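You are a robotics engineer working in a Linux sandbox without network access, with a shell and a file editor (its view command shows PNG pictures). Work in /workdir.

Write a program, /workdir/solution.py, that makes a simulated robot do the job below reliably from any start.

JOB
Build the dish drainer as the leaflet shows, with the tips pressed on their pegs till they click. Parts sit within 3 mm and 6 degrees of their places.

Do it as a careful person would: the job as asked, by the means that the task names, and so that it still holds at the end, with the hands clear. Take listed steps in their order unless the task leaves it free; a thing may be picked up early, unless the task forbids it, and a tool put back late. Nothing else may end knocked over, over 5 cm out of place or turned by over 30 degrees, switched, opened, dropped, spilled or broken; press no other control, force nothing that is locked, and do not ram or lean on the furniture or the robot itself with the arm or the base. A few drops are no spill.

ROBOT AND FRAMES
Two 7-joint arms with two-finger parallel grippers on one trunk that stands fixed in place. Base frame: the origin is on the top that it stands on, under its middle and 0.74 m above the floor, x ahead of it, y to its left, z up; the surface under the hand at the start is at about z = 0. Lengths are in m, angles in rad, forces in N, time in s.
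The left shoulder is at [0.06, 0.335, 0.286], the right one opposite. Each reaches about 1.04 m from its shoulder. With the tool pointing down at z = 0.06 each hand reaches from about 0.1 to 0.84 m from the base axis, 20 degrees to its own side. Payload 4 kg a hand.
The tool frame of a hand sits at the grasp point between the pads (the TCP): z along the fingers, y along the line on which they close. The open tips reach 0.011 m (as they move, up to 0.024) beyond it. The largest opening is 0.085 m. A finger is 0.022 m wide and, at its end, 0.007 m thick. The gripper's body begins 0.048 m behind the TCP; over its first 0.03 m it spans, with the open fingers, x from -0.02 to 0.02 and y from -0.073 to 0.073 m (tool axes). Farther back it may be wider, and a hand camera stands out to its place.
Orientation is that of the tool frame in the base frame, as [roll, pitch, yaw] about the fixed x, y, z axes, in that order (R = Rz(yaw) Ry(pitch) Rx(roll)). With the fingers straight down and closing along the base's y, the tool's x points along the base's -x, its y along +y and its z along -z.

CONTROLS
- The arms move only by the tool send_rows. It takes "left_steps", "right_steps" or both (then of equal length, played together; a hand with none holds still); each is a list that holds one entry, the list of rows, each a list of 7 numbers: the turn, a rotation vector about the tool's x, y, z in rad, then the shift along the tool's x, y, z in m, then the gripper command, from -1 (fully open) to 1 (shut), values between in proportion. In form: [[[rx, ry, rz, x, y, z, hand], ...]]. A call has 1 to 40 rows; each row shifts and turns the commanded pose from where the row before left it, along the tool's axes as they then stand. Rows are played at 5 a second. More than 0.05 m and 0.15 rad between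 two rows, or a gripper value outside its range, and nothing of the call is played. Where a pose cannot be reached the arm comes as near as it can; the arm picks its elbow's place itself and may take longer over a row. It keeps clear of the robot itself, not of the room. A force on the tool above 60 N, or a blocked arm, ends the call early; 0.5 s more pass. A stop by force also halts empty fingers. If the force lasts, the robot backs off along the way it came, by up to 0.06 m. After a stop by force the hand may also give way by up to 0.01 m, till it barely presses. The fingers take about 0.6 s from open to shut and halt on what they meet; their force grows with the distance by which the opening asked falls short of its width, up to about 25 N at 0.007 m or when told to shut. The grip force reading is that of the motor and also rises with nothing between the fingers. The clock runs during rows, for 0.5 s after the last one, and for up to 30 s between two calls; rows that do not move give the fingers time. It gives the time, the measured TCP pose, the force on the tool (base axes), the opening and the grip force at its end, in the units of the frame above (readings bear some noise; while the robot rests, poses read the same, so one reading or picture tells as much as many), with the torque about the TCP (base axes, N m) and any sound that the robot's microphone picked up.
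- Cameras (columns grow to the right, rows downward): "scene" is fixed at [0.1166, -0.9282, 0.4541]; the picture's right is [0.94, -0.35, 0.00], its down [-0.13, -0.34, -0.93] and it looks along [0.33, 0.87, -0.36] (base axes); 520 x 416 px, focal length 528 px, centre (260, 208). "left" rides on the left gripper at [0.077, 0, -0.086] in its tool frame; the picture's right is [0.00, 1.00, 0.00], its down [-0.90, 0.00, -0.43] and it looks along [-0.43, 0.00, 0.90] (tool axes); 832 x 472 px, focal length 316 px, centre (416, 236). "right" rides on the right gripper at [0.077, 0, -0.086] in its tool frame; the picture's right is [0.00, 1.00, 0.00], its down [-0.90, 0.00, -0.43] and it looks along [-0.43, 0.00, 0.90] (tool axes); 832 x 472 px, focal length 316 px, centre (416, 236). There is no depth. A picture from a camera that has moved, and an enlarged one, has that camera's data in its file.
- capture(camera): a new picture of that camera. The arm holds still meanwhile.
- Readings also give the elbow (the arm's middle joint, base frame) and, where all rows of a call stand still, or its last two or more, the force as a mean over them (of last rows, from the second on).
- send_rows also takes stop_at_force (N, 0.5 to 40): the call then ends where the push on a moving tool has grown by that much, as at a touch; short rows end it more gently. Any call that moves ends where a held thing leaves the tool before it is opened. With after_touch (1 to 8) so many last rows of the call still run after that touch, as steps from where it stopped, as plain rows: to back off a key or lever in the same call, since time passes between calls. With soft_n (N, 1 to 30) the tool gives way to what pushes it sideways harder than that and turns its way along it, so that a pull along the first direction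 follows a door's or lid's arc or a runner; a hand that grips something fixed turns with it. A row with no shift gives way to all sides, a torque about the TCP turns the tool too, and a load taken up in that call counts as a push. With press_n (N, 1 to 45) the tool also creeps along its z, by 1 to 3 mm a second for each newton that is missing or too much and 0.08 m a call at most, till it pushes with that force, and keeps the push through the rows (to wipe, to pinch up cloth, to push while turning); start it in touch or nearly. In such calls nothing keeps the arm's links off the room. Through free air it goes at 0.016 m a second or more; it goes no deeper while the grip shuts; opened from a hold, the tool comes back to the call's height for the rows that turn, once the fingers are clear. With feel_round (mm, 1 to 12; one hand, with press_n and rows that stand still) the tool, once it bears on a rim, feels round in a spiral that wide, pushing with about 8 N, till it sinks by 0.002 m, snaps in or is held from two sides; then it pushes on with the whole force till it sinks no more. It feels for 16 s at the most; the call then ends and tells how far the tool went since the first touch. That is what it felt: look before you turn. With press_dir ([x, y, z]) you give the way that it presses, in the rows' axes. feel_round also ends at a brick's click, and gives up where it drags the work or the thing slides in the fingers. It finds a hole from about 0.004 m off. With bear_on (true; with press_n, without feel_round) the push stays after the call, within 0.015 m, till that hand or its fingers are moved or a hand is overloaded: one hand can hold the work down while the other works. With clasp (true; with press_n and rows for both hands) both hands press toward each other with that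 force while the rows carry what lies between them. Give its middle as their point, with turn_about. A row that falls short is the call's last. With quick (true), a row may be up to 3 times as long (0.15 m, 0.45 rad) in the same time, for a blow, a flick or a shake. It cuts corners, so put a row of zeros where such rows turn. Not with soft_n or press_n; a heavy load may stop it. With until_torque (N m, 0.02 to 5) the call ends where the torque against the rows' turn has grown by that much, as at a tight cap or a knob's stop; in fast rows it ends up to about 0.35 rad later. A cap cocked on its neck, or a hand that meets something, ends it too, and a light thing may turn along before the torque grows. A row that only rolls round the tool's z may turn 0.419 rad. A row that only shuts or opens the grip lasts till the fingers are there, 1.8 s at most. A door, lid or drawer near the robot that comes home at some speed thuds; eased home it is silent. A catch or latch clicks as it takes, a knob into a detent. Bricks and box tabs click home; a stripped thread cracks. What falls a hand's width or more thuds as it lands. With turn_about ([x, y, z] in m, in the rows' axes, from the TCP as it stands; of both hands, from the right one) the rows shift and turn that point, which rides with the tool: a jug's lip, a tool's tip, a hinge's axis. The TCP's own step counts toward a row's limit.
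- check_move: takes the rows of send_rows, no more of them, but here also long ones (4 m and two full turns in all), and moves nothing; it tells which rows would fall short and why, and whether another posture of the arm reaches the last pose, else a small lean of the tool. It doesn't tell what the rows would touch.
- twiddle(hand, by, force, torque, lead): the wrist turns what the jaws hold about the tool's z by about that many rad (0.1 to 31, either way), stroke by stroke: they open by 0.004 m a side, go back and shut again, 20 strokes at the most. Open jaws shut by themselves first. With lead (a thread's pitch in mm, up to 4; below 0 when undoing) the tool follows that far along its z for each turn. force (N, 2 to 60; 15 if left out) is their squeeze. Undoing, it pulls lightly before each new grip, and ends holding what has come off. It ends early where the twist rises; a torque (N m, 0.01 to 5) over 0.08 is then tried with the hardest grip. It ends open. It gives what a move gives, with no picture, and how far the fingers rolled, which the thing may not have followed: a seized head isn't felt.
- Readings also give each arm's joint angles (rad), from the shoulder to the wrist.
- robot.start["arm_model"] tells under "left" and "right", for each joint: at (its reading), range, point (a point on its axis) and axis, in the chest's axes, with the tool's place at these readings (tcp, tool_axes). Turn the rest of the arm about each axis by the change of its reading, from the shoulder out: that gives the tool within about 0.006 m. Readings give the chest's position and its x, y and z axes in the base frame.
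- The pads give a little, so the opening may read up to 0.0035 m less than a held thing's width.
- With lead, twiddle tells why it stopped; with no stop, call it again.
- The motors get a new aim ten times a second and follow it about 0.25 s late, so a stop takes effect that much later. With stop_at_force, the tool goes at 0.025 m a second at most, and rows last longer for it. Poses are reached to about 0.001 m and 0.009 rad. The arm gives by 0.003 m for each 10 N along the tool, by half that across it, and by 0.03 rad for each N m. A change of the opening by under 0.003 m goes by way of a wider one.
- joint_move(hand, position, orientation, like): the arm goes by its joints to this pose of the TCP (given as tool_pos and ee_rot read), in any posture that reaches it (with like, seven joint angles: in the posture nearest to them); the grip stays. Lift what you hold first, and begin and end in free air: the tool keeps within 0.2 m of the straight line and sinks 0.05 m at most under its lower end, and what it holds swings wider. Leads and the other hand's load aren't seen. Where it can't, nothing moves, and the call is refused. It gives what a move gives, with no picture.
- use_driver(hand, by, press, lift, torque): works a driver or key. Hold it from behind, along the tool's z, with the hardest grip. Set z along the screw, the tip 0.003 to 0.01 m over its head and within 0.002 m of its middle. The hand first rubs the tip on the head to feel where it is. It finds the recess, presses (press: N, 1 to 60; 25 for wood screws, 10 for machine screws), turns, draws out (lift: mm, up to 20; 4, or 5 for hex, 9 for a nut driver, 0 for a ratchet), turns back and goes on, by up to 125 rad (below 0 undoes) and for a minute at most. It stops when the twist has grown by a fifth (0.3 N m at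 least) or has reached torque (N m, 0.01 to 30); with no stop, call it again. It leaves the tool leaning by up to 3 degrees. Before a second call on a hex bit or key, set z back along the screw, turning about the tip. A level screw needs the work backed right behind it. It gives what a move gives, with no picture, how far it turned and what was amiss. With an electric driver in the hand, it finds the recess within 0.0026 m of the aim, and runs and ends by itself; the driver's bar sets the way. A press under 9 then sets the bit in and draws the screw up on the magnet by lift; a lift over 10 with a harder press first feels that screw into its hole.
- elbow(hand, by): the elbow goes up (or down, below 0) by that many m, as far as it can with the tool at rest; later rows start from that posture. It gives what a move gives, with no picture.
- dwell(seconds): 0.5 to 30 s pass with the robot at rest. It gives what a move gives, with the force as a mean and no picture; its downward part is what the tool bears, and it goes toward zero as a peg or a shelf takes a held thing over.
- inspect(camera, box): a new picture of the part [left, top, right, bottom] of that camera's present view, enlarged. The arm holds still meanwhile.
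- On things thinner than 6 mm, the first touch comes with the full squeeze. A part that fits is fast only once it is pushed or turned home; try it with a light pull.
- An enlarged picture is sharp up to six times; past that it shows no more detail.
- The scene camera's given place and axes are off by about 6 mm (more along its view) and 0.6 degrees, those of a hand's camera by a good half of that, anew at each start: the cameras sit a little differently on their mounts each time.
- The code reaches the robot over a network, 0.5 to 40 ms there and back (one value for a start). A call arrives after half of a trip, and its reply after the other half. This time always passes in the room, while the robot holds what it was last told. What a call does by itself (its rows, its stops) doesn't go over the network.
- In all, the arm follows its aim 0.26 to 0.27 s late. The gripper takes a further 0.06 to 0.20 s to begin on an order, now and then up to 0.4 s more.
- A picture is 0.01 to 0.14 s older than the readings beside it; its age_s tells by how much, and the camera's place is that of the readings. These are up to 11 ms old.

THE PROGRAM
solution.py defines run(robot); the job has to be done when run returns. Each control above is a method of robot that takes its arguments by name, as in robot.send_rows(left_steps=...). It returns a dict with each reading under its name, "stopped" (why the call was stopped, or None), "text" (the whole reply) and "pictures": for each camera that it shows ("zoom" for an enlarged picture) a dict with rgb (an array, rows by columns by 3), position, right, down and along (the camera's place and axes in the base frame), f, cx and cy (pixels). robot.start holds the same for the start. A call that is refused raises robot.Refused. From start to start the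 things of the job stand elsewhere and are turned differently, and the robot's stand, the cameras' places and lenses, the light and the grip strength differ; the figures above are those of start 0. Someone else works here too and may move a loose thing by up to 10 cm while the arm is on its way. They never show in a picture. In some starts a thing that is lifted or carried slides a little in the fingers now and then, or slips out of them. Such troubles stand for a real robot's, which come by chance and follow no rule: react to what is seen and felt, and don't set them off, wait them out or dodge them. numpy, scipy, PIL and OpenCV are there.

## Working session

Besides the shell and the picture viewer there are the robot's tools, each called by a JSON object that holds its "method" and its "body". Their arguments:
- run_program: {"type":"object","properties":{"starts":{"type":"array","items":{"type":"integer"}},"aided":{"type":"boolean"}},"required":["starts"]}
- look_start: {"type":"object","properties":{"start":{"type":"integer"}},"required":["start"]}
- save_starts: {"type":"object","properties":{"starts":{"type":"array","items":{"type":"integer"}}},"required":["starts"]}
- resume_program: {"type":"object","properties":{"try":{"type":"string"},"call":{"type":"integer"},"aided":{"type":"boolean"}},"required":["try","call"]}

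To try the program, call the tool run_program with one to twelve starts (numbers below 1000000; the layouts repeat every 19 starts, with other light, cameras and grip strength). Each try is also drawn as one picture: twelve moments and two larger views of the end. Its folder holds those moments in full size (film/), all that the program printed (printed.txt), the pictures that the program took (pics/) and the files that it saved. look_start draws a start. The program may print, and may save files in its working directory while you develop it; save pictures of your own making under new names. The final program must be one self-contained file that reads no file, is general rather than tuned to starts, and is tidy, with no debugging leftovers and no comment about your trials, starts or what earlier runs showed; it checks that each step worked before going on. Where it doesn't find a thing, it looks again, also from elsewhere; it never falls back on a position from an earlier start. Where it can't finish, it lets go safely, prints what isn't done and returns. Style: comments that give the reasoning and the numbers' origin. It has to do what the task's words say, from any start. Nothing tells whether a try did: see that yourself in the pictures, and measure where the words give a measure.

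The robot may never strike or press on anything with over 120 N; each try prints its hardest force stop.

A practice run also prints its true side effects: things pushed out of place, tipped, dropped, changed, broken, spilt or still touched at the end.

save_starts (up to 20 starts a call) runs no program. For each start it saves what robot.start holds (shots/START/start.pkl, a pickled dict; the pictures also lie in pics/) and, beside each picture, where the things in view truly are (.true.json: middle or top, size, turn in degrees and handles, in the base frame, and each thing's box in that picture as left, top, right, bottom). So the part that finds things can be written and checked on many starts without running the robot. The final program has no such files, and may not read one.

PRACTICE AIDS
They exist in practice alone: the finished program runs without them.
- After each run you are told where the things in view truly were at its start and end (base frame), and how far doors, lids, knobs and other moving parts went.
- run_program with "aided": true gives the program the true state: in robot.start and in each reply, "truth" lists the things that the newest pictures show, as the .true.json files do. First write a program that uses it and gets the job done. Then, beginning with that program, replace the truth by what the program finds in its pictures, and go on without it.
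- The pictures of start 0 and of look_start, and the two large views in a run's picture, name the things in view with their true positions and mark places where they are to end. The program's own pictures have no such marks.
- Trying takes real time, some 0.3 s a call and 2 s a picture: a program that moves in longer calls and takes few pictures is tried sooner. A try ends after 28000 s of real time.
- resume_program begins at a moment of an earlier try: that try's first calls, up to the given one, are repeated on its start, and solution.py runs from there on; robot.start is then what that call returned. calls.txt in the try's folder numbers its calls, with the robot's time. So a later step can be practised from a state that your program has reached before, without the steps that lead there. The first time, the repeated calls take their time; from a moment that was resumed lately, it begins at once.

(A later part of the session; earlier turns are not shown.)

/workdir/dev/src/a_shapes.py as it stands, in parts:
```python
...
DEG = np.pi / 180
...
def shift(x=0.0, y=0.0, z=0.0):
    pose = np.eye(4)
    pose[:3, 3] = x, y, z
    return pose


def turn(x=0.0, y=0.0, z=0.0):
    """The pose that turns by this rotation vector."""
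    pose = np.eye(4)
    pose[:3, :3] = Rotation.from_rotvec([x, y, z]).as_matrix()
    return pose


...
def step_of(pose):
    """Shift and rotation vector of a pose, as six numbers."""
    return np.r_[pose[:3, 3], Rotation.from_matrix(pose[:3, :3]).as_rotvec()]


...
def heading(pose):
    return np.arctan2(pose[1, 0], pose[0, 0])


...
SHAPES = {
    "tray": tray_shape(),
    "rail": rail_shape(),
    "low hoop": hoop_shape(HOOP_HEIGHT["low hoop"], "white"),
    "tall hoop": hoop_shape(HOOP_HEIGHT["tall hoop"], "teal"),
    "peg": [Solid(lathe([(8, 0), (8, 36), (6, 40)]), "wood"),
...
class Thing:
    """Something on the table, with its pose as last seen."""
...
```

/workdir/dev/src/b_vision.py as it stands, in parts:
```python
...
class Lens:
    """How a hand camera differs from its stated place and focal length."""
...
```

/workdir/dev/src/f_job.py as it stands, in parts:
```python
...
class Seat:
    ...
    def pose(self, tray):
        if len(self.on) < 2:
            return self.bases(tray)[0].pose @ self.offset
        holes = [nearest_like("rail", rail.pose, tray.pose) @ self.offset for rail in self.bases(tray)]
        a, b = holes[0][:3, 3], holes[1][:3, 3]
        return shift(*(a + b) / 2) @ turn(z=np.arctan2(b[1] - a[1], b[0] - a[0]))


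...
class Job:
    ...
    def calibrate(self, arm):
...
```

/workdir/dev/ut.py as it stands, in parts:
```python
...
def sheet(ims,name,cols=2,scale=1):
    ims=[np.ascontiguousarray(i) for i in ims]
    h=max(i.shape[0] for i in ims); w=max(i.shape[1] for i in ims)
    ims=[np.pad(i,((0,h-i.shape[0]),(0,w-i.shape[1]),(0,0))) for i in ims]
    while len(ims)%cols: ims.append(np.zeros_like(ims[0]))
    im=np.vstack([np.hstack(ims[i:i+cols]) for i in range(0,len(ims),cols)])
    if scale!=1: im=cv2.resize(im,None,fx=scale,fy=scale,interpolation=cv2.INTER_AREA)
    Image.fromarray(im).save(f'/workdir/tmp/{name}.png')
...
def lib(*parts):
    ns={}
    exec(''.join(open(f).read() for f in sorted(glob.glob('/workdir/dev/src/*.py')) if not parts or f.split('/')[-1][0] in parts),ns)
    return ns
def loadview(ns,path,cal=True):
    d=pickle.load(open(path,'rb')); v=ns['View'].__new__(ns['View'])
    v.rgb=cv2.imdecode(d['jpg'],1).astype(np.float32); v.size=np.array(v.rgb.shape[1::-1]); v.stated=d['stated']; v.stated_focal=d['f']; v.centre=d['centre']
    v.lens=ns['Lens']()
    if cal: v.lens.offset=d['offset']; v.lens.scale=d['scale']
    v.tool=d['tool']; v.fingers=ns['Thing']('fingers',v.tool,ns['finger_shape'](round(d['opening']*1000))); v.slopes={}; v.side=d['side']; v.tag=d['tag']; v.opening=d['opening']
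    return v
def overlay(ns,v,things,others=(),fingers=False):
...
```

```bash
cd /workdir; sed 's/stopped in row \([0-9]*\) ([a-z]* hand): the force on the tool changed by as much as was asked; the commanded pose now lies on the row.s line, as far along as the tool got/TOUCH\1/' runs/010_start0/printed.txt | grep -v settle | tr -s ' ' | cut -c1-260 | head -215
```

```text
calibrated right 0.78 [414. 30.38 -0.02 -0. 0. -89.98] [-1.67 -0.25 0.77 -0.05 -3.56 2.54] 99.87
calibrated left 0.68 [413.12 30.18 0. -0. 0. -88.97] [ -3.06 1.05 8.09 6.6 10.19 -12.93] 98.35
rail 1 left cost 0.12 [ 166. -17. 26.38 180. 0. -125. ] [462.06 89.07 34.89 180. 0. -88.97] 0.97
 pre-pick [ 166. -17. 0. 0. 0. -125.] [ 165.57 -16.76 0.16 -0. -0. -124.08] 1.0 0.65
 down None [ 1.13 -0.34 -0.25] [ 0.3 0.1 -0.1]
 closed 22.4 25.1 [ 0.4 -0.1 0.4] [ 1.33 -0.34 -0.35]
 lifted None 22.4 [ 0.2 -0.6 0. ]
 held [-0.53 -0.54 -0.01 -0.11 0.09 -0.34] 0.97 0.46 12
 base tray [ 1.87 -0.29 0. -0. -0. 0. ] 0.59 0.6
 off [ 3.09 -2.23 38.02 -0.12 -0.17 -0.05]
 held [ 0.07 0. -0.07 -0.08 0.05 -0.03] 0.95 0.46 13
 base tray [ 0.63 0.62 0. -0. 0. 0.29] 0.61 0.58
 off [ 1.61 -0.12 23.97 -0.22 -0.23 -0.3 ]
 lowered TOUCH11 [ 1.27 -0.74 -0.05] [0.6 0.2 0.3] 
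 lowered TOUCH3 [ 1.32 -0.84 -0.15] [1.1 0.9 1.3] 
 held [ 0.02 0.03 -0.14 -0.1 0.43 -0.15] 0.93 0.46 14
 base tray [-0.29 0.41 0. -0. 0. 0.16] 0.75 0.54
 off [ 1.5 1.36 -0.3 -0.14 -0.3 -0.02]
 placed [ 2.93 0.83 1.66 -0.55 -0.72 -0.13] 0.91 0.64
 truth (np.float64(0.0009689894500696116), [0.465, 0.088, 0.019], 0, [0.008, 0.03])
rail 2 right cost 4.09 [163.56 178.92 26.38 180. 0. 71. ] [ 365.72 15.63 34.89 -180. -0. 91.49] 1.04
 pre-pick [187. 247. 0. 0. 0. 71.] [185.78 246.96 0.17 -0. -0. 71.34] 1.0 0.5
 down None [1.06 0.26 0.25] [-0.1 -0.8 -0.4]
 closed 22.0 24.3 [ 0.5 0.1 -0.1] [1.06 0.06 0.15]
 lifted None 22.0 [-0.7 -0.2 0.2]
 held [ 1.06 -0.73 -0.59 -0.06 0.61 0.27] 0.97 0.5 17
 base tray [-2.05 -1.45 -0. -0. 0. -0.49] 0.96 0.57
 off [-0.87 -0.02 39.02 -0.2 -0.54 1.03]
 held [ 0.07 0.02 -0.04 -0.06 0.19 -0.01] 0.97 0.5 18
 base tray [-0.08 0.39 -0. -0. 0. -0.16] 0.83 0.53
 off [-0.79 0.05 24.44 -0.02 -0.21 0.39]
 lowered TOUCH11 [ 0.68 -0.31 0.61] [-0.4 -0.2 0.8] 
 lowered TOUCH3 [ 0.68 -0.31 0.61] [ 0. -0.1 0.2] 
 held [ 0.14 -0.02 -0.23 0.05 0.25 -0.01] 0.95 0.5 19
 base tray [-0.07 0.53 -0. -0. 0. 0.07] 0.92 0.4
 off [-0.39 -0.1 1.16 0.05 -0.65 0.29]
 placed [ 0.76 -0.35 3. -0.03 -0.51 0.33] 0.91 0.49
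 truth (np.float64(0.003139881332493843), [0.365, 0.088, 0.019], 0, [0.008, 0.03])
hoop 4 left cost 1.79 [304. 353. 87.69 180. 0. -83. ] [415.66 51.99 92.17 180. 0. -1.58] 0.81
 pre-pick [304. 353. 8. 0. 0. -83.] [303.45 352.88 8.05 -0.52 0.01 -81.71] 0.84 0.27
 down None [ 0.04 -0.78 -1.03] [-0.3 0.4 -0.1]
 closed 12.1 25.0 [ 0.5 -0.2 -0.3] [ 0.94 -0.68 -0.83]
 lifted None 12.1 [-0.1 -0.7 0.5]
 held [-0.56 -0.43 -0.09 -0.76 -0.2 -0.75] 0.82 0.11 22
 base rail [-0.77 1.6 0. 0. -0. -0.25] 0.94 0.47
 base rail [ 1.69 -1.43 0. 0. -0. 0.11] 1.0 0.49
 off [-0.39 1.75 37.46 -0.4 0.04 -2.23]
 held [-0.01 -0.08 0.03 -0.22 -0.01 -0.13] 0.92 0.12 23
 base rail [-0.25 0.02 0. 0. -0. 0.01] 1.0 0.39
 base rail [-0.1 -0.17 -0. -0. 0. 0.01] 1.0 0.45
 off [ 0.01 0.45 22.22 -0.11 -0.04 0.1 ]
 lowered TOUCH11 [ 0.68 0.1 -4.6 ] [-0.9 0.3 0.1] 
 lowered None [ 0.86 0.14 -4.7 ] [-0.8 1. 6.7] 
 held [-0.13 -0.02 -0.44 0.39 0.16 -0.11] 0.83 0.22 24
 base rail [ 0.51 0.91 -0. -0. -0. -0.3 ] 0.97 0.36
 base rail [ 0.19 0.43 -0. -0. 0. -0.26] 0.9 0.39
 off [ 0.61 0.52 -4.19 0.32 -0.18 -0.1 ]
 placed [ 1.38 0.15 -2.26 -0.19 0.02 -0.1 ] 0.89 0.28
 truth (np.float64(0.000702740195392074), [0.416, 0.053, 0.046], 0, [0.008, 0.084])
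hoop 3 left cost 0.21 [472. 374. 122.69 180. 0. -83. ] [414.28 88.48 127.19 180. 0. 1.54] 0.3
 pre-pick [472. 374. 8. 0. 0. -83.] [470.04 375.13 8.06 -1.87 0.03 -81.45] 0.94 0.31
 down None [0.36 1.27 0.61] [0.3 0.4 0.4]
 closed 11.7 24.4 [0.5 0. 0.3] [0.46 1.27 0.51]
 lifted None 11.7 [-0.1 0.2 -0.2]
 held [ 0.11 -0.12 0.14 -0.91 0.2 0.09] 0.52 0.11 27
 base rail [1.25 0.52 0. 0. 0. 0.48] 0.84 0.42
 base rail [ 0.86 -0.09 0. 0. -0. 0.53] 0.86 0.49
 off [ 0.45 -0.97 32.71 -0.48 -0.13 -0.19]
 held [-0.03 -0.11 -0.04 -0.02 0.29 -0. ] 0.56 0.11 28
 base rail [-0.1 -0.35 0. 0. 0. -0.43] 0.82 0.42
 base rail [-0.04 0.4 0. 0. 0. -0.44] 0.87 0.48
 off [ 0.96 0.35 21.43 -0.04 -0.61 0.29]
 lowered TOUCH4 [-0.12 -0.42 16.4 ] [-0.3 -0.2 -0.4] 
 lowered TOUCH4 [ 4.63 -1.55 13.81] [ 1.5 0.7 -0.6] 
 held [-0.3 0.04 -1.55 -0.13 -0.13 -0.02] 0.64 0.1 29
 base rail [-1.28 -0.76 0. 0. -0. 0.1 ] 0.85 0.55
 base rail [-0.88 -0.3 0. 0. 0. -0.15] 0.88 0.46
 off [ 4.94 -0.53 15.25 -0.01 -0.04 0.61]
 placed [ 5.16 -1.12 13.46 -0.71 -0.07 1.72] 0.44 0.31
 truth (np.float64(0.011939491877548229), [0.424, 0.087, 0.076], 11, [0.011, 0.14])
hoop 2 left cost 0.21 [430. 369. 122.69 180. 0. -83. ] [413.61 124.18 127.19 180. 0. 1.19] 0.22
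 pre-pick [430. 369. 8. 0. 0. -83.] [428.36 369.68 8.04 -1.69 0.02 -81.47] 0.95 0.3
 down None [ 0.19 -0.24 -0.09] [ 0.1 -0.6 0.8]
 closed 12.2 25.2 [0.4 0.5 0.8] [ 0.29 -0.24 0.01]
 lifted None 12.2 [ 0.3 -0.5 -0.2]
 held [ 0.18 -0.36 0.17 -1.94 0.11 -0.17] 0.65 0.12 32
 base rail [ 2.16 0.04 0. 0. 0. -0.12] 0.77 0.39
 base rail [ 0.72 -0.17 0. 0. 0. 0.06] 0.83 0.39
 off [-1.42 -2.94 35.42 -1.56 -0.11 0. ]
 held [ 0.02 -0.1 -0. -0.13 0.03 -0.09] 0.65 0.12 33
 base rail [ 0.1 0.12 0. -0. 0. -0.03] 0.76 0.42
 base rail [ 0.22 0.13 0. 0. 0. -0.04] 0.82 0.36
 off [-0.51 1.02 22.41 -0.02 -0.33 0.36]
 lowered TOUCH10 [-0.4 -0.59 -3.85] [-1.4 0.5 1.5] 
 lowered None [-0.02 -0.41 -4.05] [-4.4 -1. 8.5] 
 held [-0.07 -0.09 0.06 0.14 -0.18 -0.2 ] 0.74 0.11 34
 base rail [-0.46 0.11 0. 0. 0. -0.01] 0.8 0.36
 base rail [ 0.32 -0.17 0. 0. 0. 0.02] 0.81 0.33
 off [-0.13 0.8 -4.21 0.21 0.24 -0.15]
 placed [-0.24 -0.3 -3.85 -0.26 -0.19 0.43] 0.94 0.31
 truth (np.float64(0.0003092608791938027), [0.415, 0.124, 0.064], 0, [0.008, 0.119])
hoop 1 left cost 0.2 [389. 364. 122.69 180. 0. -83. ] [414.65 160.21 127.19 180. 0. 1.47] 0.11
 pre-pick [389. 364. 8. 0. 0. -83.] [386.61 364.08 8.06 -1.83 0.02 -81.44] 0.93 0.31
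 down None [-1.13 0.73 0.31] [-0.3 0.1 -0.8]
 closed 12.0 24.8 [-1. -0.2 -0.3] [-1.13 0.63 0.41]
 lifted None 12.0 [-0.6 -0.1 0.2]
 held [-0.07 -0.38 0.08 -1.28 0.25 -0.11] 0.62 0.12 37
 base rail [ 1.36 -0.47 0. 0. -0. 0.02] 0.8 0.3
 base rail [ 1.19 -0.27 0. 0. 0. 0.01] 0.77 0.32
 off [-0.93 -0.35 34.78 -0.99 -0.03 -0.03]
 held [-0.02 0.04 -0.02 0.02 0.09 -0.05] 0.64 0.11 38
 base rail [-0.51 0.17 0. -0. 0. -0.03] 0.68 0.32
 base rail [-0.5 -0.22 0. 0. 0. -0.04] 0.74 0.29
 off [ 1.29 0.87 21.41 0.41 -0.06 -0.15]
 lowered TOUCH11 [-0.49 -0.2 -4.45] [-0.6 -0.2 -0.3] 
 lowered None [-0.49 -0.57 -4.45] [-3.4 0.8 8. ] 
 held [-0.04 -0.11 0.03 0.37 -0.17 -0.17] 0.57 0.1 39
 base rail [-0.07 -0.01 0. 0. 0. -0. ] 0.87 0.22
 base rail [-0.03 0.04 0. 0. 0. 0.03] 0.86 0.23
 off [-0.31 0.76 -4.5 0.89 0.01 -0.07]
 placed [-0.21 -0.35 -3.65 0.24 -0.04 0.54] 0.96 0.31
 truth (np.float64(0.0009754064145681783), [0.415, 0.159, 0.064], 1, [0.008, 0.119])
hoop 5 left cost 0.53 [346. 358. 87.69 180. 0. -83. ] [417.47 15.83 92.19 180. 0. 1.55] 0.1
 pre-pick [346. 358. 8. 0. 0. -83.] [344.87 358.18 8.04 -0.57 0.01 -81.16] 0.86 0.28
 down None [ 0.05 -0.09 -0.33] [-0.6 0.8 -0.2]
 closed 12.2 24.8 [-0.4 0.7 0.6] [ 0.05 -0.09 -0.33]
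 lifted None 12.2 [ 0.3 -0.1 -0.1]
 held [-0. 0.05 -0.15 0.67 -0.29 -0.08] 0.73 0.1 42
 base rail [-2.93 0.35 0. 0. 0. 0.4 ] 0.93 0.24
 base rail [-2.56 0.15 -0. 0. -0. 0.34] 0.74 0.24
 off [ 1.09 0.1 34.46 1. 0.15 0.08]
 held [ 0.02 -0.06 -0. 0.02 -0.04 -0.09] 0.68 0.13 43
 base rail [ 0.28 -0.48 0. 0. -0. -0.32] 0.96 0.23
 base rail [ 0.37 0.02 -0. -0. 0. -0.31] 0.96 0.17
 off [ 0.11 1.16 22.24 0.33 -0.12 0.46]
 lowered TOUCH11 [-0.58 -0.91 -4.41] [-1.1 -0.8 1.4] 
 lowered None [-0.48 -0.91 -4.41] [-1.9 1.8 5.5] 
 held [ 0.01 -0.73 -0.39 0.33 0.38 -0.43] 0.75 0.22 44
 base rail [-0.34 0.2 0. 0. 0. -0. ] 0.95 0.23
 base rail [-0.19 -0.28 -0. -0. 0. 0.04] 0.89 0.18
 off [ 0.36 0.93 -4.18 0.17 -0.28 0.09]
 placed [ 1.19 0.29 -2.07 0.17 -0.12 0.24] 0.88 0.28
 truth (np.float64(0.0013960891012649742), [0.415, 0.016, 0.046], 0, [0.008, 0.084])
peg 1 right cost 0.01 [ 364. -231. 100.69 180. 0. 108. ] [ 476.35 -44.65 101.19 -180. -0. 120.91] 0.75
 pre-pick [ 364. -231. 8. 0. 0. 93.] [ 363.72 -231.2 8.03 -0. -0. 93. ] 1.0 0.08
 down None [ 0.28 -0.6 0.08] [ 0.1 -0.6 0.7]
 closed 12.0 25.2 [ 1.1 0.2 -0.2] [ 0.28 -0.6 0.08]
 lifted None 12.0 [-0.2 -0.6 -0.1]
 held [ 0.09 -0.19 -0.13 0.27 -0.63 0. ] 0.92 0.12 47
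 base tray [ 0.02 -0.06 -0. 0. 0. 0.22] 0.78 0.74
 off [ 0.9 -0.34 39.71 -0.19 0.57 0.26]
 held [ 0.03 0.02 -0.06 0.05 0.03 0. ] 0.92 0.12 48
 base tray [-0.38 -0.43 -0. 0. 0. -0.04] 0.77 0.66
 off [ 0.25 0.04 24.93 0.26 0.24 -0.25]
 lowered TOUCH12 [ 0.65 0.21 -0.25] [-0.2 -1.7 -0.6] 
 lowered TOUCH3 [ 0.85 0.31 -0.35] [-0.1 -1.2 0.9] 
 held [ 0.06 -0.11 0.18 0.37 -0.29 -0. ] 0.93 0.08 49
 base tray [ 0.4 0.19 -0. 0. 0. 0.01] 0.79 0.55
 off [-0.18 0.2 -0.6 0.28 0.27 0.27]
 placed [ 0.19 0.21 -0.15 0.03 -0.1 -0. ] 1.0 0.08
 truth (np.float64(0.0012856830652096223), [0.477, -0.046, 0.058], 0, [0.008, 0.108])
peg 2 right cost 0.01 [ 409. -229. 100.69 180. 0. 108. ] [ 414.21 -45.74 101.17 -180. -0. 135.1 ] 0.5
 pre-pick [ 409. -229. 8. 0. 0. 93.] [ 408.13 -229.28 8.01 0. 0. 93. ] 1.0 0.08
 down None [ 0.47 -0.12 -0.1 ] [-0.1 -0.4 0.8]
 closed 11.9 25.1 [-0.1 -0.4 0. ] [0.57 0.18 0.1 ]
 lifted None 11.9 [-0.6 0.4 -0.4]
 held [-0.8 -0.55 -0.3 0.26 -0.83 0.01] 0.9 0.1 52
 base tray [-0.14 -0.14 -0. -0. 0. 0.05] 0.91 0.74
 off [-1.68 -0.14 40.28 0.03 0.77 -0.23]
 held [ 0.2 0.03 -0. -0.03 -0.09 0. ] 0.9 0.08 53
 base tray [ 0.18 0.19 -0. -0. 0. -0.02] 0.91 0.71
 off [ 1.24 0.24 25.38 -0.11 0.13 0.24]
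 lowered TOUCH12 [ 0.22 -0.3 -0.58] [ 0.2 -1.1 -0.3] 
 lowered TOUCH3 [ 0.42 -0.2 -0.58] [-0.6 -0.5 0.7] 
 held [ 0.05 0. -0.18 0.18 0.02 0. ] 0.7 0.05 54
 base tray [ 0.08 -0.07 -0. -0. 0. -0.02] 0.91 0.66
 off [ 0.05 -0.16 -0.41 0.11 0.19 0.23]
 placed [ 0.53 -0.02 -0.18 0.01 -0.1 -0. ] 1.0 0.08
 truth (np.float64(0.001015994289805114), [0.415, -0.045, 0.058], 0, [0.008, 0.108])
peg 3 right cost 0.43 [ 320. -233. 100.69 180. 0. 108. ] [ 352.34 -45.87 101.17 -180. -0. 135.11] 0.28
 pre-pick [ 320. -233. 8. 0. 0. 93.] [ 317.79 -233.95 8.01 0. 0. 93. ] 1.0 0.08
 down None [-0.29 0.85 0.7 ] [0. 0.6 0.8]
 closed 12.1 24.8 [0.6 0.6 0.3] [-0.19 0.85 0.7 ]
 lifted None 12.1 [ 0.2 -0.1 -0.7]
 held [-0.37 -0.44 -0.18 0.1 -0.57 0.01] 0.94 0.08 57
 base tray [ 0.13 -0.14 -0. -0. 0. -0.07] 0.69 0.65
 off [-2.71 -0.17 38.19 -0.06 0.58 0. ]
 held [ 0.15 -0.05 0. -0.03 0.01 0. ] 0.89 0.08 58
 base tray [-0.42 -0. -0. -0. 0. 0.01] 0.67 0.62
 off [ 0.15 -0.42 25.84 -0.12 -0.17 -0.05]
 lowered TOUCH11 [ 0.2 0.43 -0.4 ] [ 0.3 -0.3 0.3] 
 lowered TOUCH3 [ 0.26 0.4 -0.4 ] [ 0.1 -0.5 0.9] 
 held [-0.1 -0.03 -0.3 0.29 -0.14 0. ] 0.69 0.05 59
 base tray [-0.23 0.18 0. 0. 0. -0.1 ] 0.79 0.53
 off [-0.14 -0.46 -0.42 0.13 0.07 -0.04]
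 placed [ 0.03 -0.63 -0.25 0.02 -0.17 -0. ] 1.0 0.08
 truth (np.float64(0.0011656513126918526), [0.353, -0.046, 0.058], 0, [0.008, 0.108])
tip 1 right cost 0.25 [ 362. -365. 26.43 180. 0. 87. ] [ 475.95 -45.51 120.92 -180. -0. 121.18] 5.34
 pre-pick [ 362. -365. 0. 0. 0. 87.] [ 361.36 -365.26 -0.03 0. 0. 87. ] 0.9 0.07
 down None [-0.66 0.86 0.6 ] [ 0. -0.2 0.3]
 closed 20.7 24.5 [-0.9 0.2 -0.6] [-0.76 0.86 0.6 ]
 lifted None 20.7 [-0.2 0.8 1.3]
 held [ 0.03 -0.23 0.13 0.01 -0.19 0. ] 0.2 0.05 62
 base peg [-0.32 -0.01 0. 0. 0. -0. ] 1.0 0.07
 off [-0.55 0.09 31.81 -0.1 0.32 0.03]
 held [-0.22 -0.28 -0.02 0.14 -0.03 0. ] 0.35 0.07 63
 base peg [ 0.14 0.21 0. -0. 0. -0. ] 1.0 0.06
 off [ 0.32 0.52 17.13 0.06 0.35 0.02]
 lowered TOUCH7 [ 1.05 -0.66 4.98] [-0.5 1.4 -0.2] 
 lowered TOUCH5 [ 1.8 -0.63 -0.42] [0.2 0.5 1.2] 
 lowered None [ 2.14 0.79 -0.92] [-0.2 -0.2 13.7] 
 lowered None [ 3.89 1.82 -5.82] [-0.2 -0.8 15.5] 
 held [ 0. -0. -0. 0. 0. -0.] 0.0 0.0 64
 base peg [ 1.19 0.75 -0. -0. -0. -0. ] 0.33 0.06
 off [-0.35 -2.91 -6.02 -0.93 0.08 -0. ]
```

View /workdir/runs/010_start0/film.png

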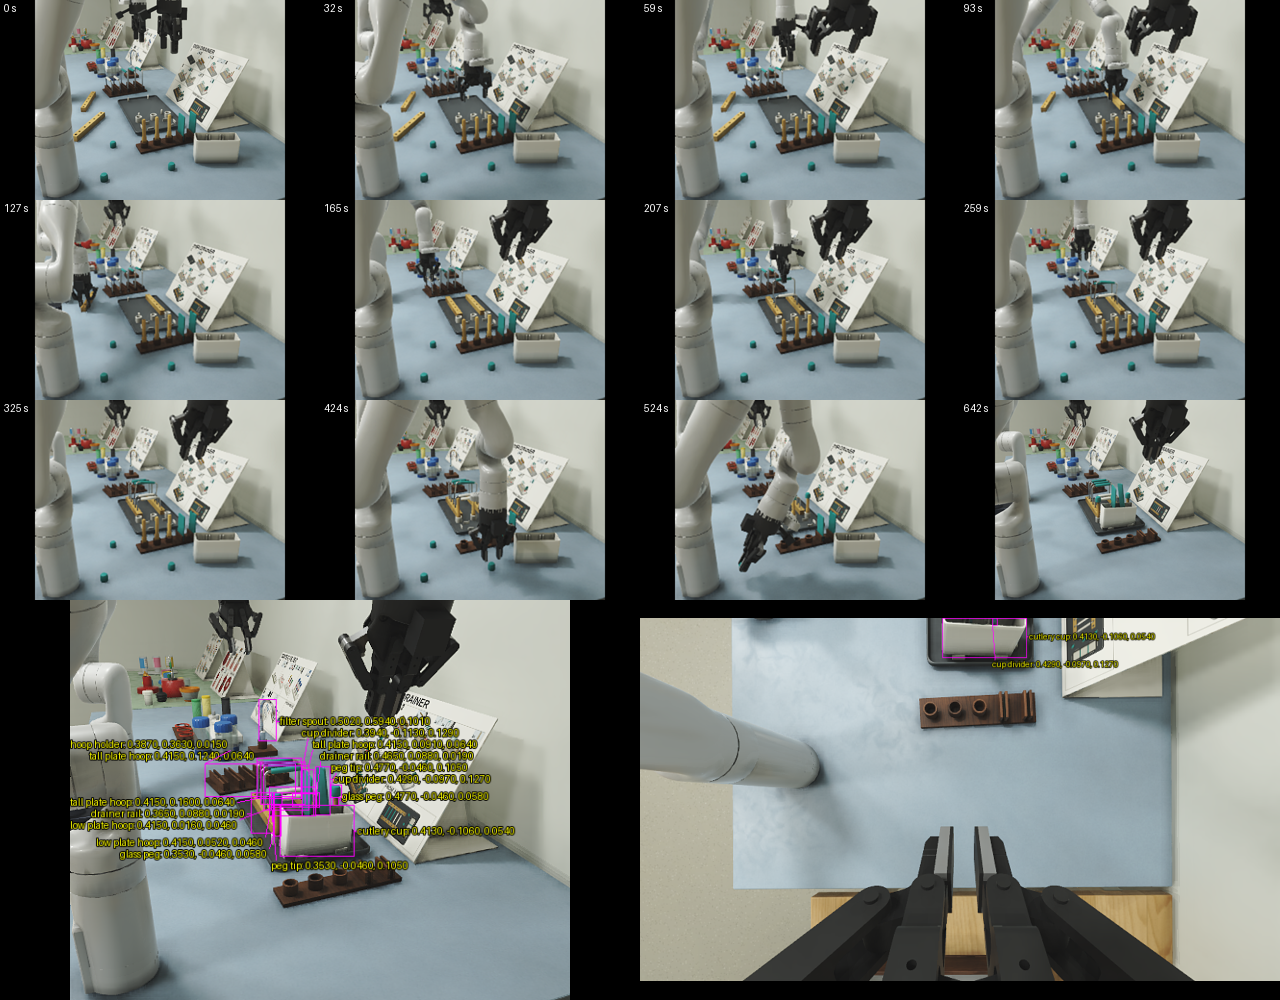

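```bash
cd /workdir; cat > dev/pl.sh <<'E'
#!/bin/bash
sed 's/stopped in row \([0-9]*\) ([a-z]* hand): the force on the tool changed by as much as was asked; the commanded pose now lies on the row.s line, as far along as the tool got/TOUCH\1/' /workdir/runs/$1*/printed.txt | tr -s ' ' | cut -c1-${2:-260}
E
chmod +x dev/pl.sh; dev/pl.sh 010 | grep -v settle | sed -n '216,275p'; grep -n -i "click\|sound" runs/010_start0/calls.txt | head; sed -n 228,262p runs/010_start0/calls.txt | tr '\n' ';'
```

```text
 placed [-2.25 1.07 -3.89 -1.82 -0.95 -0. ] 0.73 0.08
 truth (np.float64(0.00761919984376079), [0.477, -0.046, 0.105], 3, [0.094, 0.116])
tip 2 left cost 2.41 [ 224. -186. 26.43 180. 0. -158. ] [ 414.09 -45.29 120.92 180. -0. -134.68] 4.79
 pre-pick [ 224. -186. 0. 0. 0. 172.] [ 224.52 -185.35 0.01 -0. -0. 172. ] 1.0 0.07
 down None [ 2.68 -0.55 -1.84] [-0.1 -0.1 -0.4]
 closed 20.4 24.3 [ 0.7 -0.7 -0.3] [ 2.48 -0.45 -2.04]
 lifted None 20.4 [-0.2 -1.3 -0.7]
 held [ 0. -0. 0. -0. -0. -0.] 0.0 0.0 67
 base peg [-0.09 0.11 -0. 0. -0. 0. ] 0.96 0.06
 off [ 0.35 2.89 33.69 -0.22 -0.12 -0.28]
 held [-0.37 -0. -0.05 0. -0.02 0. ] 0.15 0.02 68
 base peg [ 0.28 0.06 0. 0. -0. 0. ] 1.0 0.06
 off [ 1.18 -0.45 17.63 0.19 -0.39 0.19]
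 lowered TOUCH7 [-0.5 -0.73 5.09] [0.4 0.5 0.3] 
 lowered TOUCH5 [ 0.39 -1.15 -0.61] [0.5 0.4 1.2] 
 lowered None [ 1.45 -2.5 -1.01] [ 0.1 -0.1 12.9] 
 lowered None [ 1.95 -3.56 -4.02] [ 0. 0.7 19.9] 
 held [ 0. 0. 0. 0. -0. -0.] 0.0 0.0 69
 base peg [ 1.1 -1.08 -0. -0. 0. 0. ] 0.45 0.04
 off [-0.05 2.5 -4.46 0.7 0.17 0.14]
 placed [-0.34 -1.08 -1.53 1.57 -0.45 0. ] 0.91 0.08
 truth (np.float64(0.00611034019297881), [0.415, -0.046, 0.105], 2, [0.094, 0.116])
tip 3 right cost 5.2 [ 178.71 -348.46 27.1 180. 30. -3. ] [344.96 -42.38 121.6 180. 30. 151.07] 3.91
 pre-pick [ 170. -348. 0. 0. 0. 57.] [ 168.99 -347.48 0.05 0. 0. 57. ] 0.74 0.08
 down None [ 1. -0.07 -0.25] [-0.8 -0.7 0.2]
 closed 20.6 24.8 [0.6 0.1 1.4] [ 0.8 -0.07 -0.25]
 lifted None 20.6 [0.5 1.2 0.3]
 held [ 0.45 -0.1 0.26 0.01 0.54 -0. ] 0.32 0.06 72
 base peg [ 0.16 0.09 0. 0. 0. -0. ] 1.0 0.1
 off [ 0.22 2.13 30.06 -0.28 -0.3 0.06]
 held [ 0.15 -0.25 0.03 0.14 0.06 -0.01] 0.51 0.04 73
 base peg [-0.38 -0.02 -0. 0. -0. -0. ] 1.0 0.08
 off [ 0.9 -0.57 18. -0.26 -0.42 0.02]
 lowered TOUCH7 [ 0.44 -0.35 5.01] [-1. -1.2 0.2] 
 lowered TOUCH5 [ 0.86 -0.04 -0.23] [-0.6 -0.3 0.2] 
 lowered None [ 1.47 0.77 -0.91] [-0.3 0.1 15.6] 
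 lowered None [ 1.51 1.63 -6.46] [-0.2 -0.6 21.4] 
 held [-0. -0. -0. 0. 0. -0.] 0.0 0.0 74
 base peg [0.64 1.18 0. 0. 0. 0. ] 0.97 0.04
 off [-1.54 -0.2 -6.32 0.32 0.85 -0.06]
 placed [-2.09 -0.95 -6.58 0.44 0.76 0. ] 0.16 0.08
 truth (np.float64(0.010781378014937289), [0.353, -0.046, 0.105], 2, [0.094, 0.116])
cup right cost 0.37 [ 500.35 -387.22 77.59 180. 0. -19. ] [ 413.52 -128.22 86.08 -180. 0. -0.06] 0.15
 pre-pick [ 508. -365. 0. 0. 0. -19.] [ 506.58 -364.13 0.15 0. 0. -19.41] 0.93 0.75
 down None [-1.07 -0.1 -1.04] [ 0.2 -0.1 -0.7]
 closed 3.0 20.2 [0.6 0.1 0.4] [-0.87 -0. 0.16]
 lifted None 3.0 [ 0.6 0.1 -0.7]
 held [ 1.53 -0.64 0. 0. 0.03 0.22] 0.93 0.22 77
 base tray [ 0.56 -0.02 -0. 0. -0. -0.02] 0.81 0.28
 off [-1.08 1.69 30.36 -0.18 0.12 -0.27]
 held [-0.03 -0.03 -0.06 0.04 0.01 0.03] 0.98 0.21 78
 base tray [-0.17 0.1 0. 0. 0. 0.05] 0.82 0.21
 off [-0.45 -0.81 15.51 -0.13 0.09 -0.35]
 lowered TOUCH4 [-0.26 0.09 11.05] [-0.9 -0.3 -0.7] 
 lowered TOUCH6 [0.83 1.14 5.4 ] [ 0.5 -1.1 -0.4] 
 held [ 0.16 0. 0.51 -0.31 -0.74 -0.04] 0.42 0.59 79
 base tray [ 0.14 0.01 -0. 0. 0. 0.01] 0.8 0.24
 off [-1.05 0.54 4.52 -0.37 0.78 -0.04]
 placed [-1.45 0.3 5.98 0.04 1.83 0.08] 0.72 0.77
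 truth (np.float64(0.001976412006281273), [0.413, -0.105, 0.054], 6, [0.008, 0.1])
228 403.7 s send_rows;229 403.8 s inspect;230 407.3 s send_rows;231 408.4 s send_rows;232 408.5 s inspect;233 410.4 s send_rows;234 412.1 s send_rows;235 412.1 s inspect;236 418.8 s send_rows;237 423.1 s send_rows;238 423.1 s inspect;239 424.4 s send_rows;240 425.3 s send_rows;241 428.1 s send_rows;242 429.4 s send_rows;243 431.2 s send_rows;244 436.0 s send_rows;245 436.0 s inspect;246 437.4 s send_rows;247 437.4 s inspect;248 438.6 s send_rows;249 439.6 s send_rows;250 441.5 s send_rows;251 443.3 s send_rows;252 444.5 s send_rows;253 445.6 s send_rows;254 445.7 s inspect;255 447.7 s send_rows;256 449.5 s send_rows;257 449.5 s inspect;258 460.1 s send_rows;259 461.4 s send_rows;260 469.8 s send_rows;261 469.9 s inspect;262 471.2 s send_rows;
```

```bash
cd /workdir/dev; python -c "
from ut import *
ns=lib('a','b')
sheet([loadview(ns,f'/workdir/runs/010_start0/v{k:03d}.pkl').rgb.astype(np.uint8) for k in (13,23,28,48,63,64,78,79,83)],'a',3,0.75)"
```

```text
(no output)
```

View /workdir/tmp/a.png

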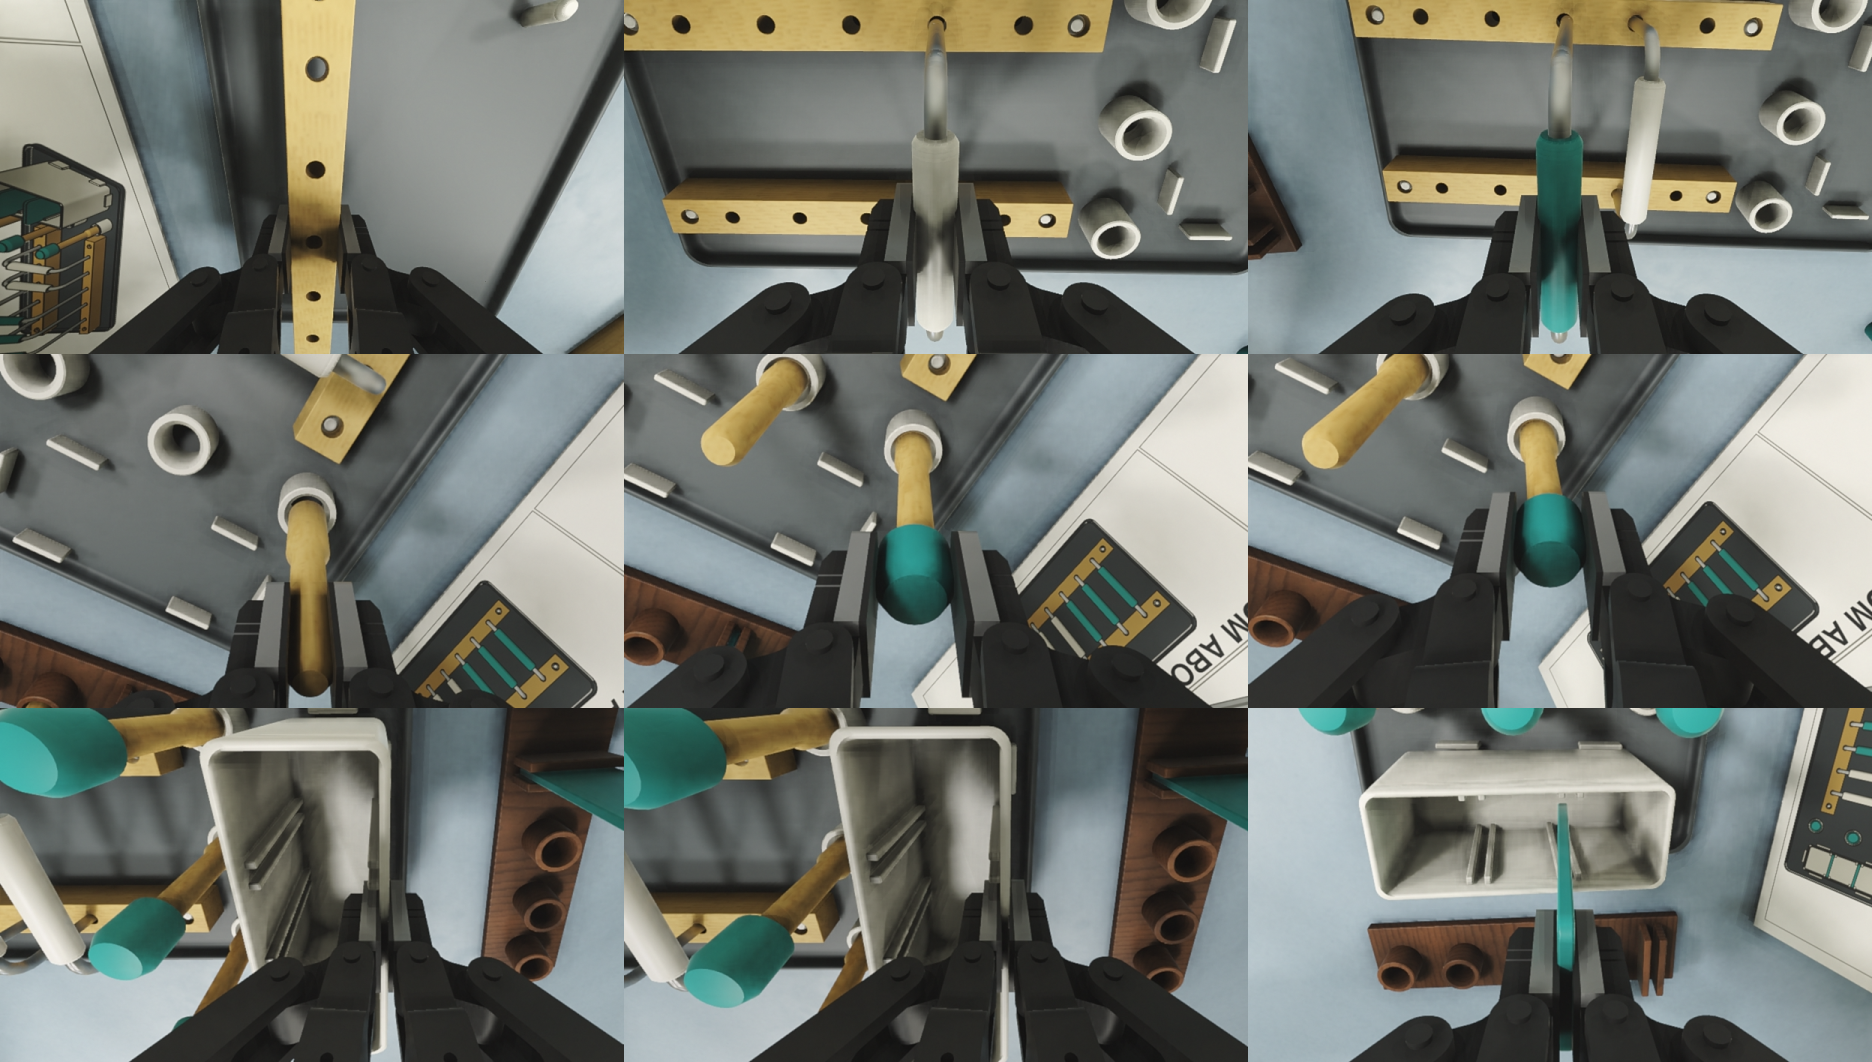

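```bash
cd /workdir; cat > tmp/t4.py <<'E'
import sys,time; sys.path.insert(0,'/workdir/dev')
from ut import *
ns=lib('a','b'); globals().update(ns)
np.set_printoptions(suppress=True,precision=2)
white=[s for s in SHAPES['tray'] if s.look!='dark']
for ks in ([3,4,5,6],[7,8,9,10]):
  for shape in (None,white):
    lens=Lens(); vs=[loadview(ns,f'/workdir/runs/010_start0/v{k:03d}.pkl') for k in ks]
    for v in vs: v.lens=lens
    tray=Thing('tray',shift(0.414,0.030,0)@turn(z=-90*DEG),shape)
    for rep in range(3):
        s=calibrate(lens,tray,vs,[]); 
        print(ks,shape is None,round(s,2),tray.pose[:3,3]*1000,round(heading(tray.pose)/DEG,2),step_of(lens.offset)*1000,round(lens.scale,4))
sheet([overlay(ns,v,[tray]) for v in vs],'a')
E
python tmp/t4.py
```

```text
[3, 4, 5, 6] True 0.78 [414.    30.39  -0.02] -89.98 [-1.67 -0.25  0.77 -0.05 -3.56  2.54] 0.9987
[3, 4, 5, 6] True 0.78 [414.    30.39  -0.03] -89.98 [-1.67 -0.26  0.78 -0.05 -3.56  2.54] 0.9987
[3, 4, 5, 6] True 0.78 [414.    30.39  -0.05] -89.98 [-1.67 -0.26  0.8  -0.05 -3.56  2.54] 0.9987
[3, 4, 5, 6] False 0.87 [414.03  30.26  -0.01] -90.02 [-1.44 -0.53  0.93 -0.86 -4.36  2.84] 0.9981
[3, 4, 5, 6] False 0.87 [414.03  30.26  -0.02] -90.02 [-1.44 -0.53  0.94 -0.86 -4.36  2.84] 0.9981
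[3, 4, 5, 6] False 0.87 [414.03  30.26  -0.03] -90.02 [-1.44 -0.54  0.95 -0.86 -4.36  2.84] 0.9981
[7, 8, 9, 10] True 0.68 [413.11  30.18   0.02] -88.96 [ -3.06   1.05   8.06   6.57  10.21 -12.97] 0.9835
[7, 8, 9, 10] True 0.68 [413.06  30.18   0.04] -88.92 [ -3.08   1.02   7.96   6.29  10.35 -13.35] 0.9838
[7, 8, 9, 10] True 0.68 [413.06  30.18   0.06] -88.92 [ -3.08   1.02   7.94   6.29  10.35 -13.35] 0.9838
[7, 8, 9, 10] False 0.89 [414.68  30.27   0.  ] -90.0 [-0.46  0.31  5.6   2.89 -3.73  0.49] 0.9999
[7, 8, 9, 10] False 0.89 [414.68  30.27   0.01] -90.0 [-0.46  0.31  5.6   2.89 -3.73  0.49] 0.9999
[7, 8, 9, 10] False 0.89 [414.68  30.27   0.01] -90.0 [-0.46  0.32  5.59  2.89 -3.73  0.49] 0.9999
```

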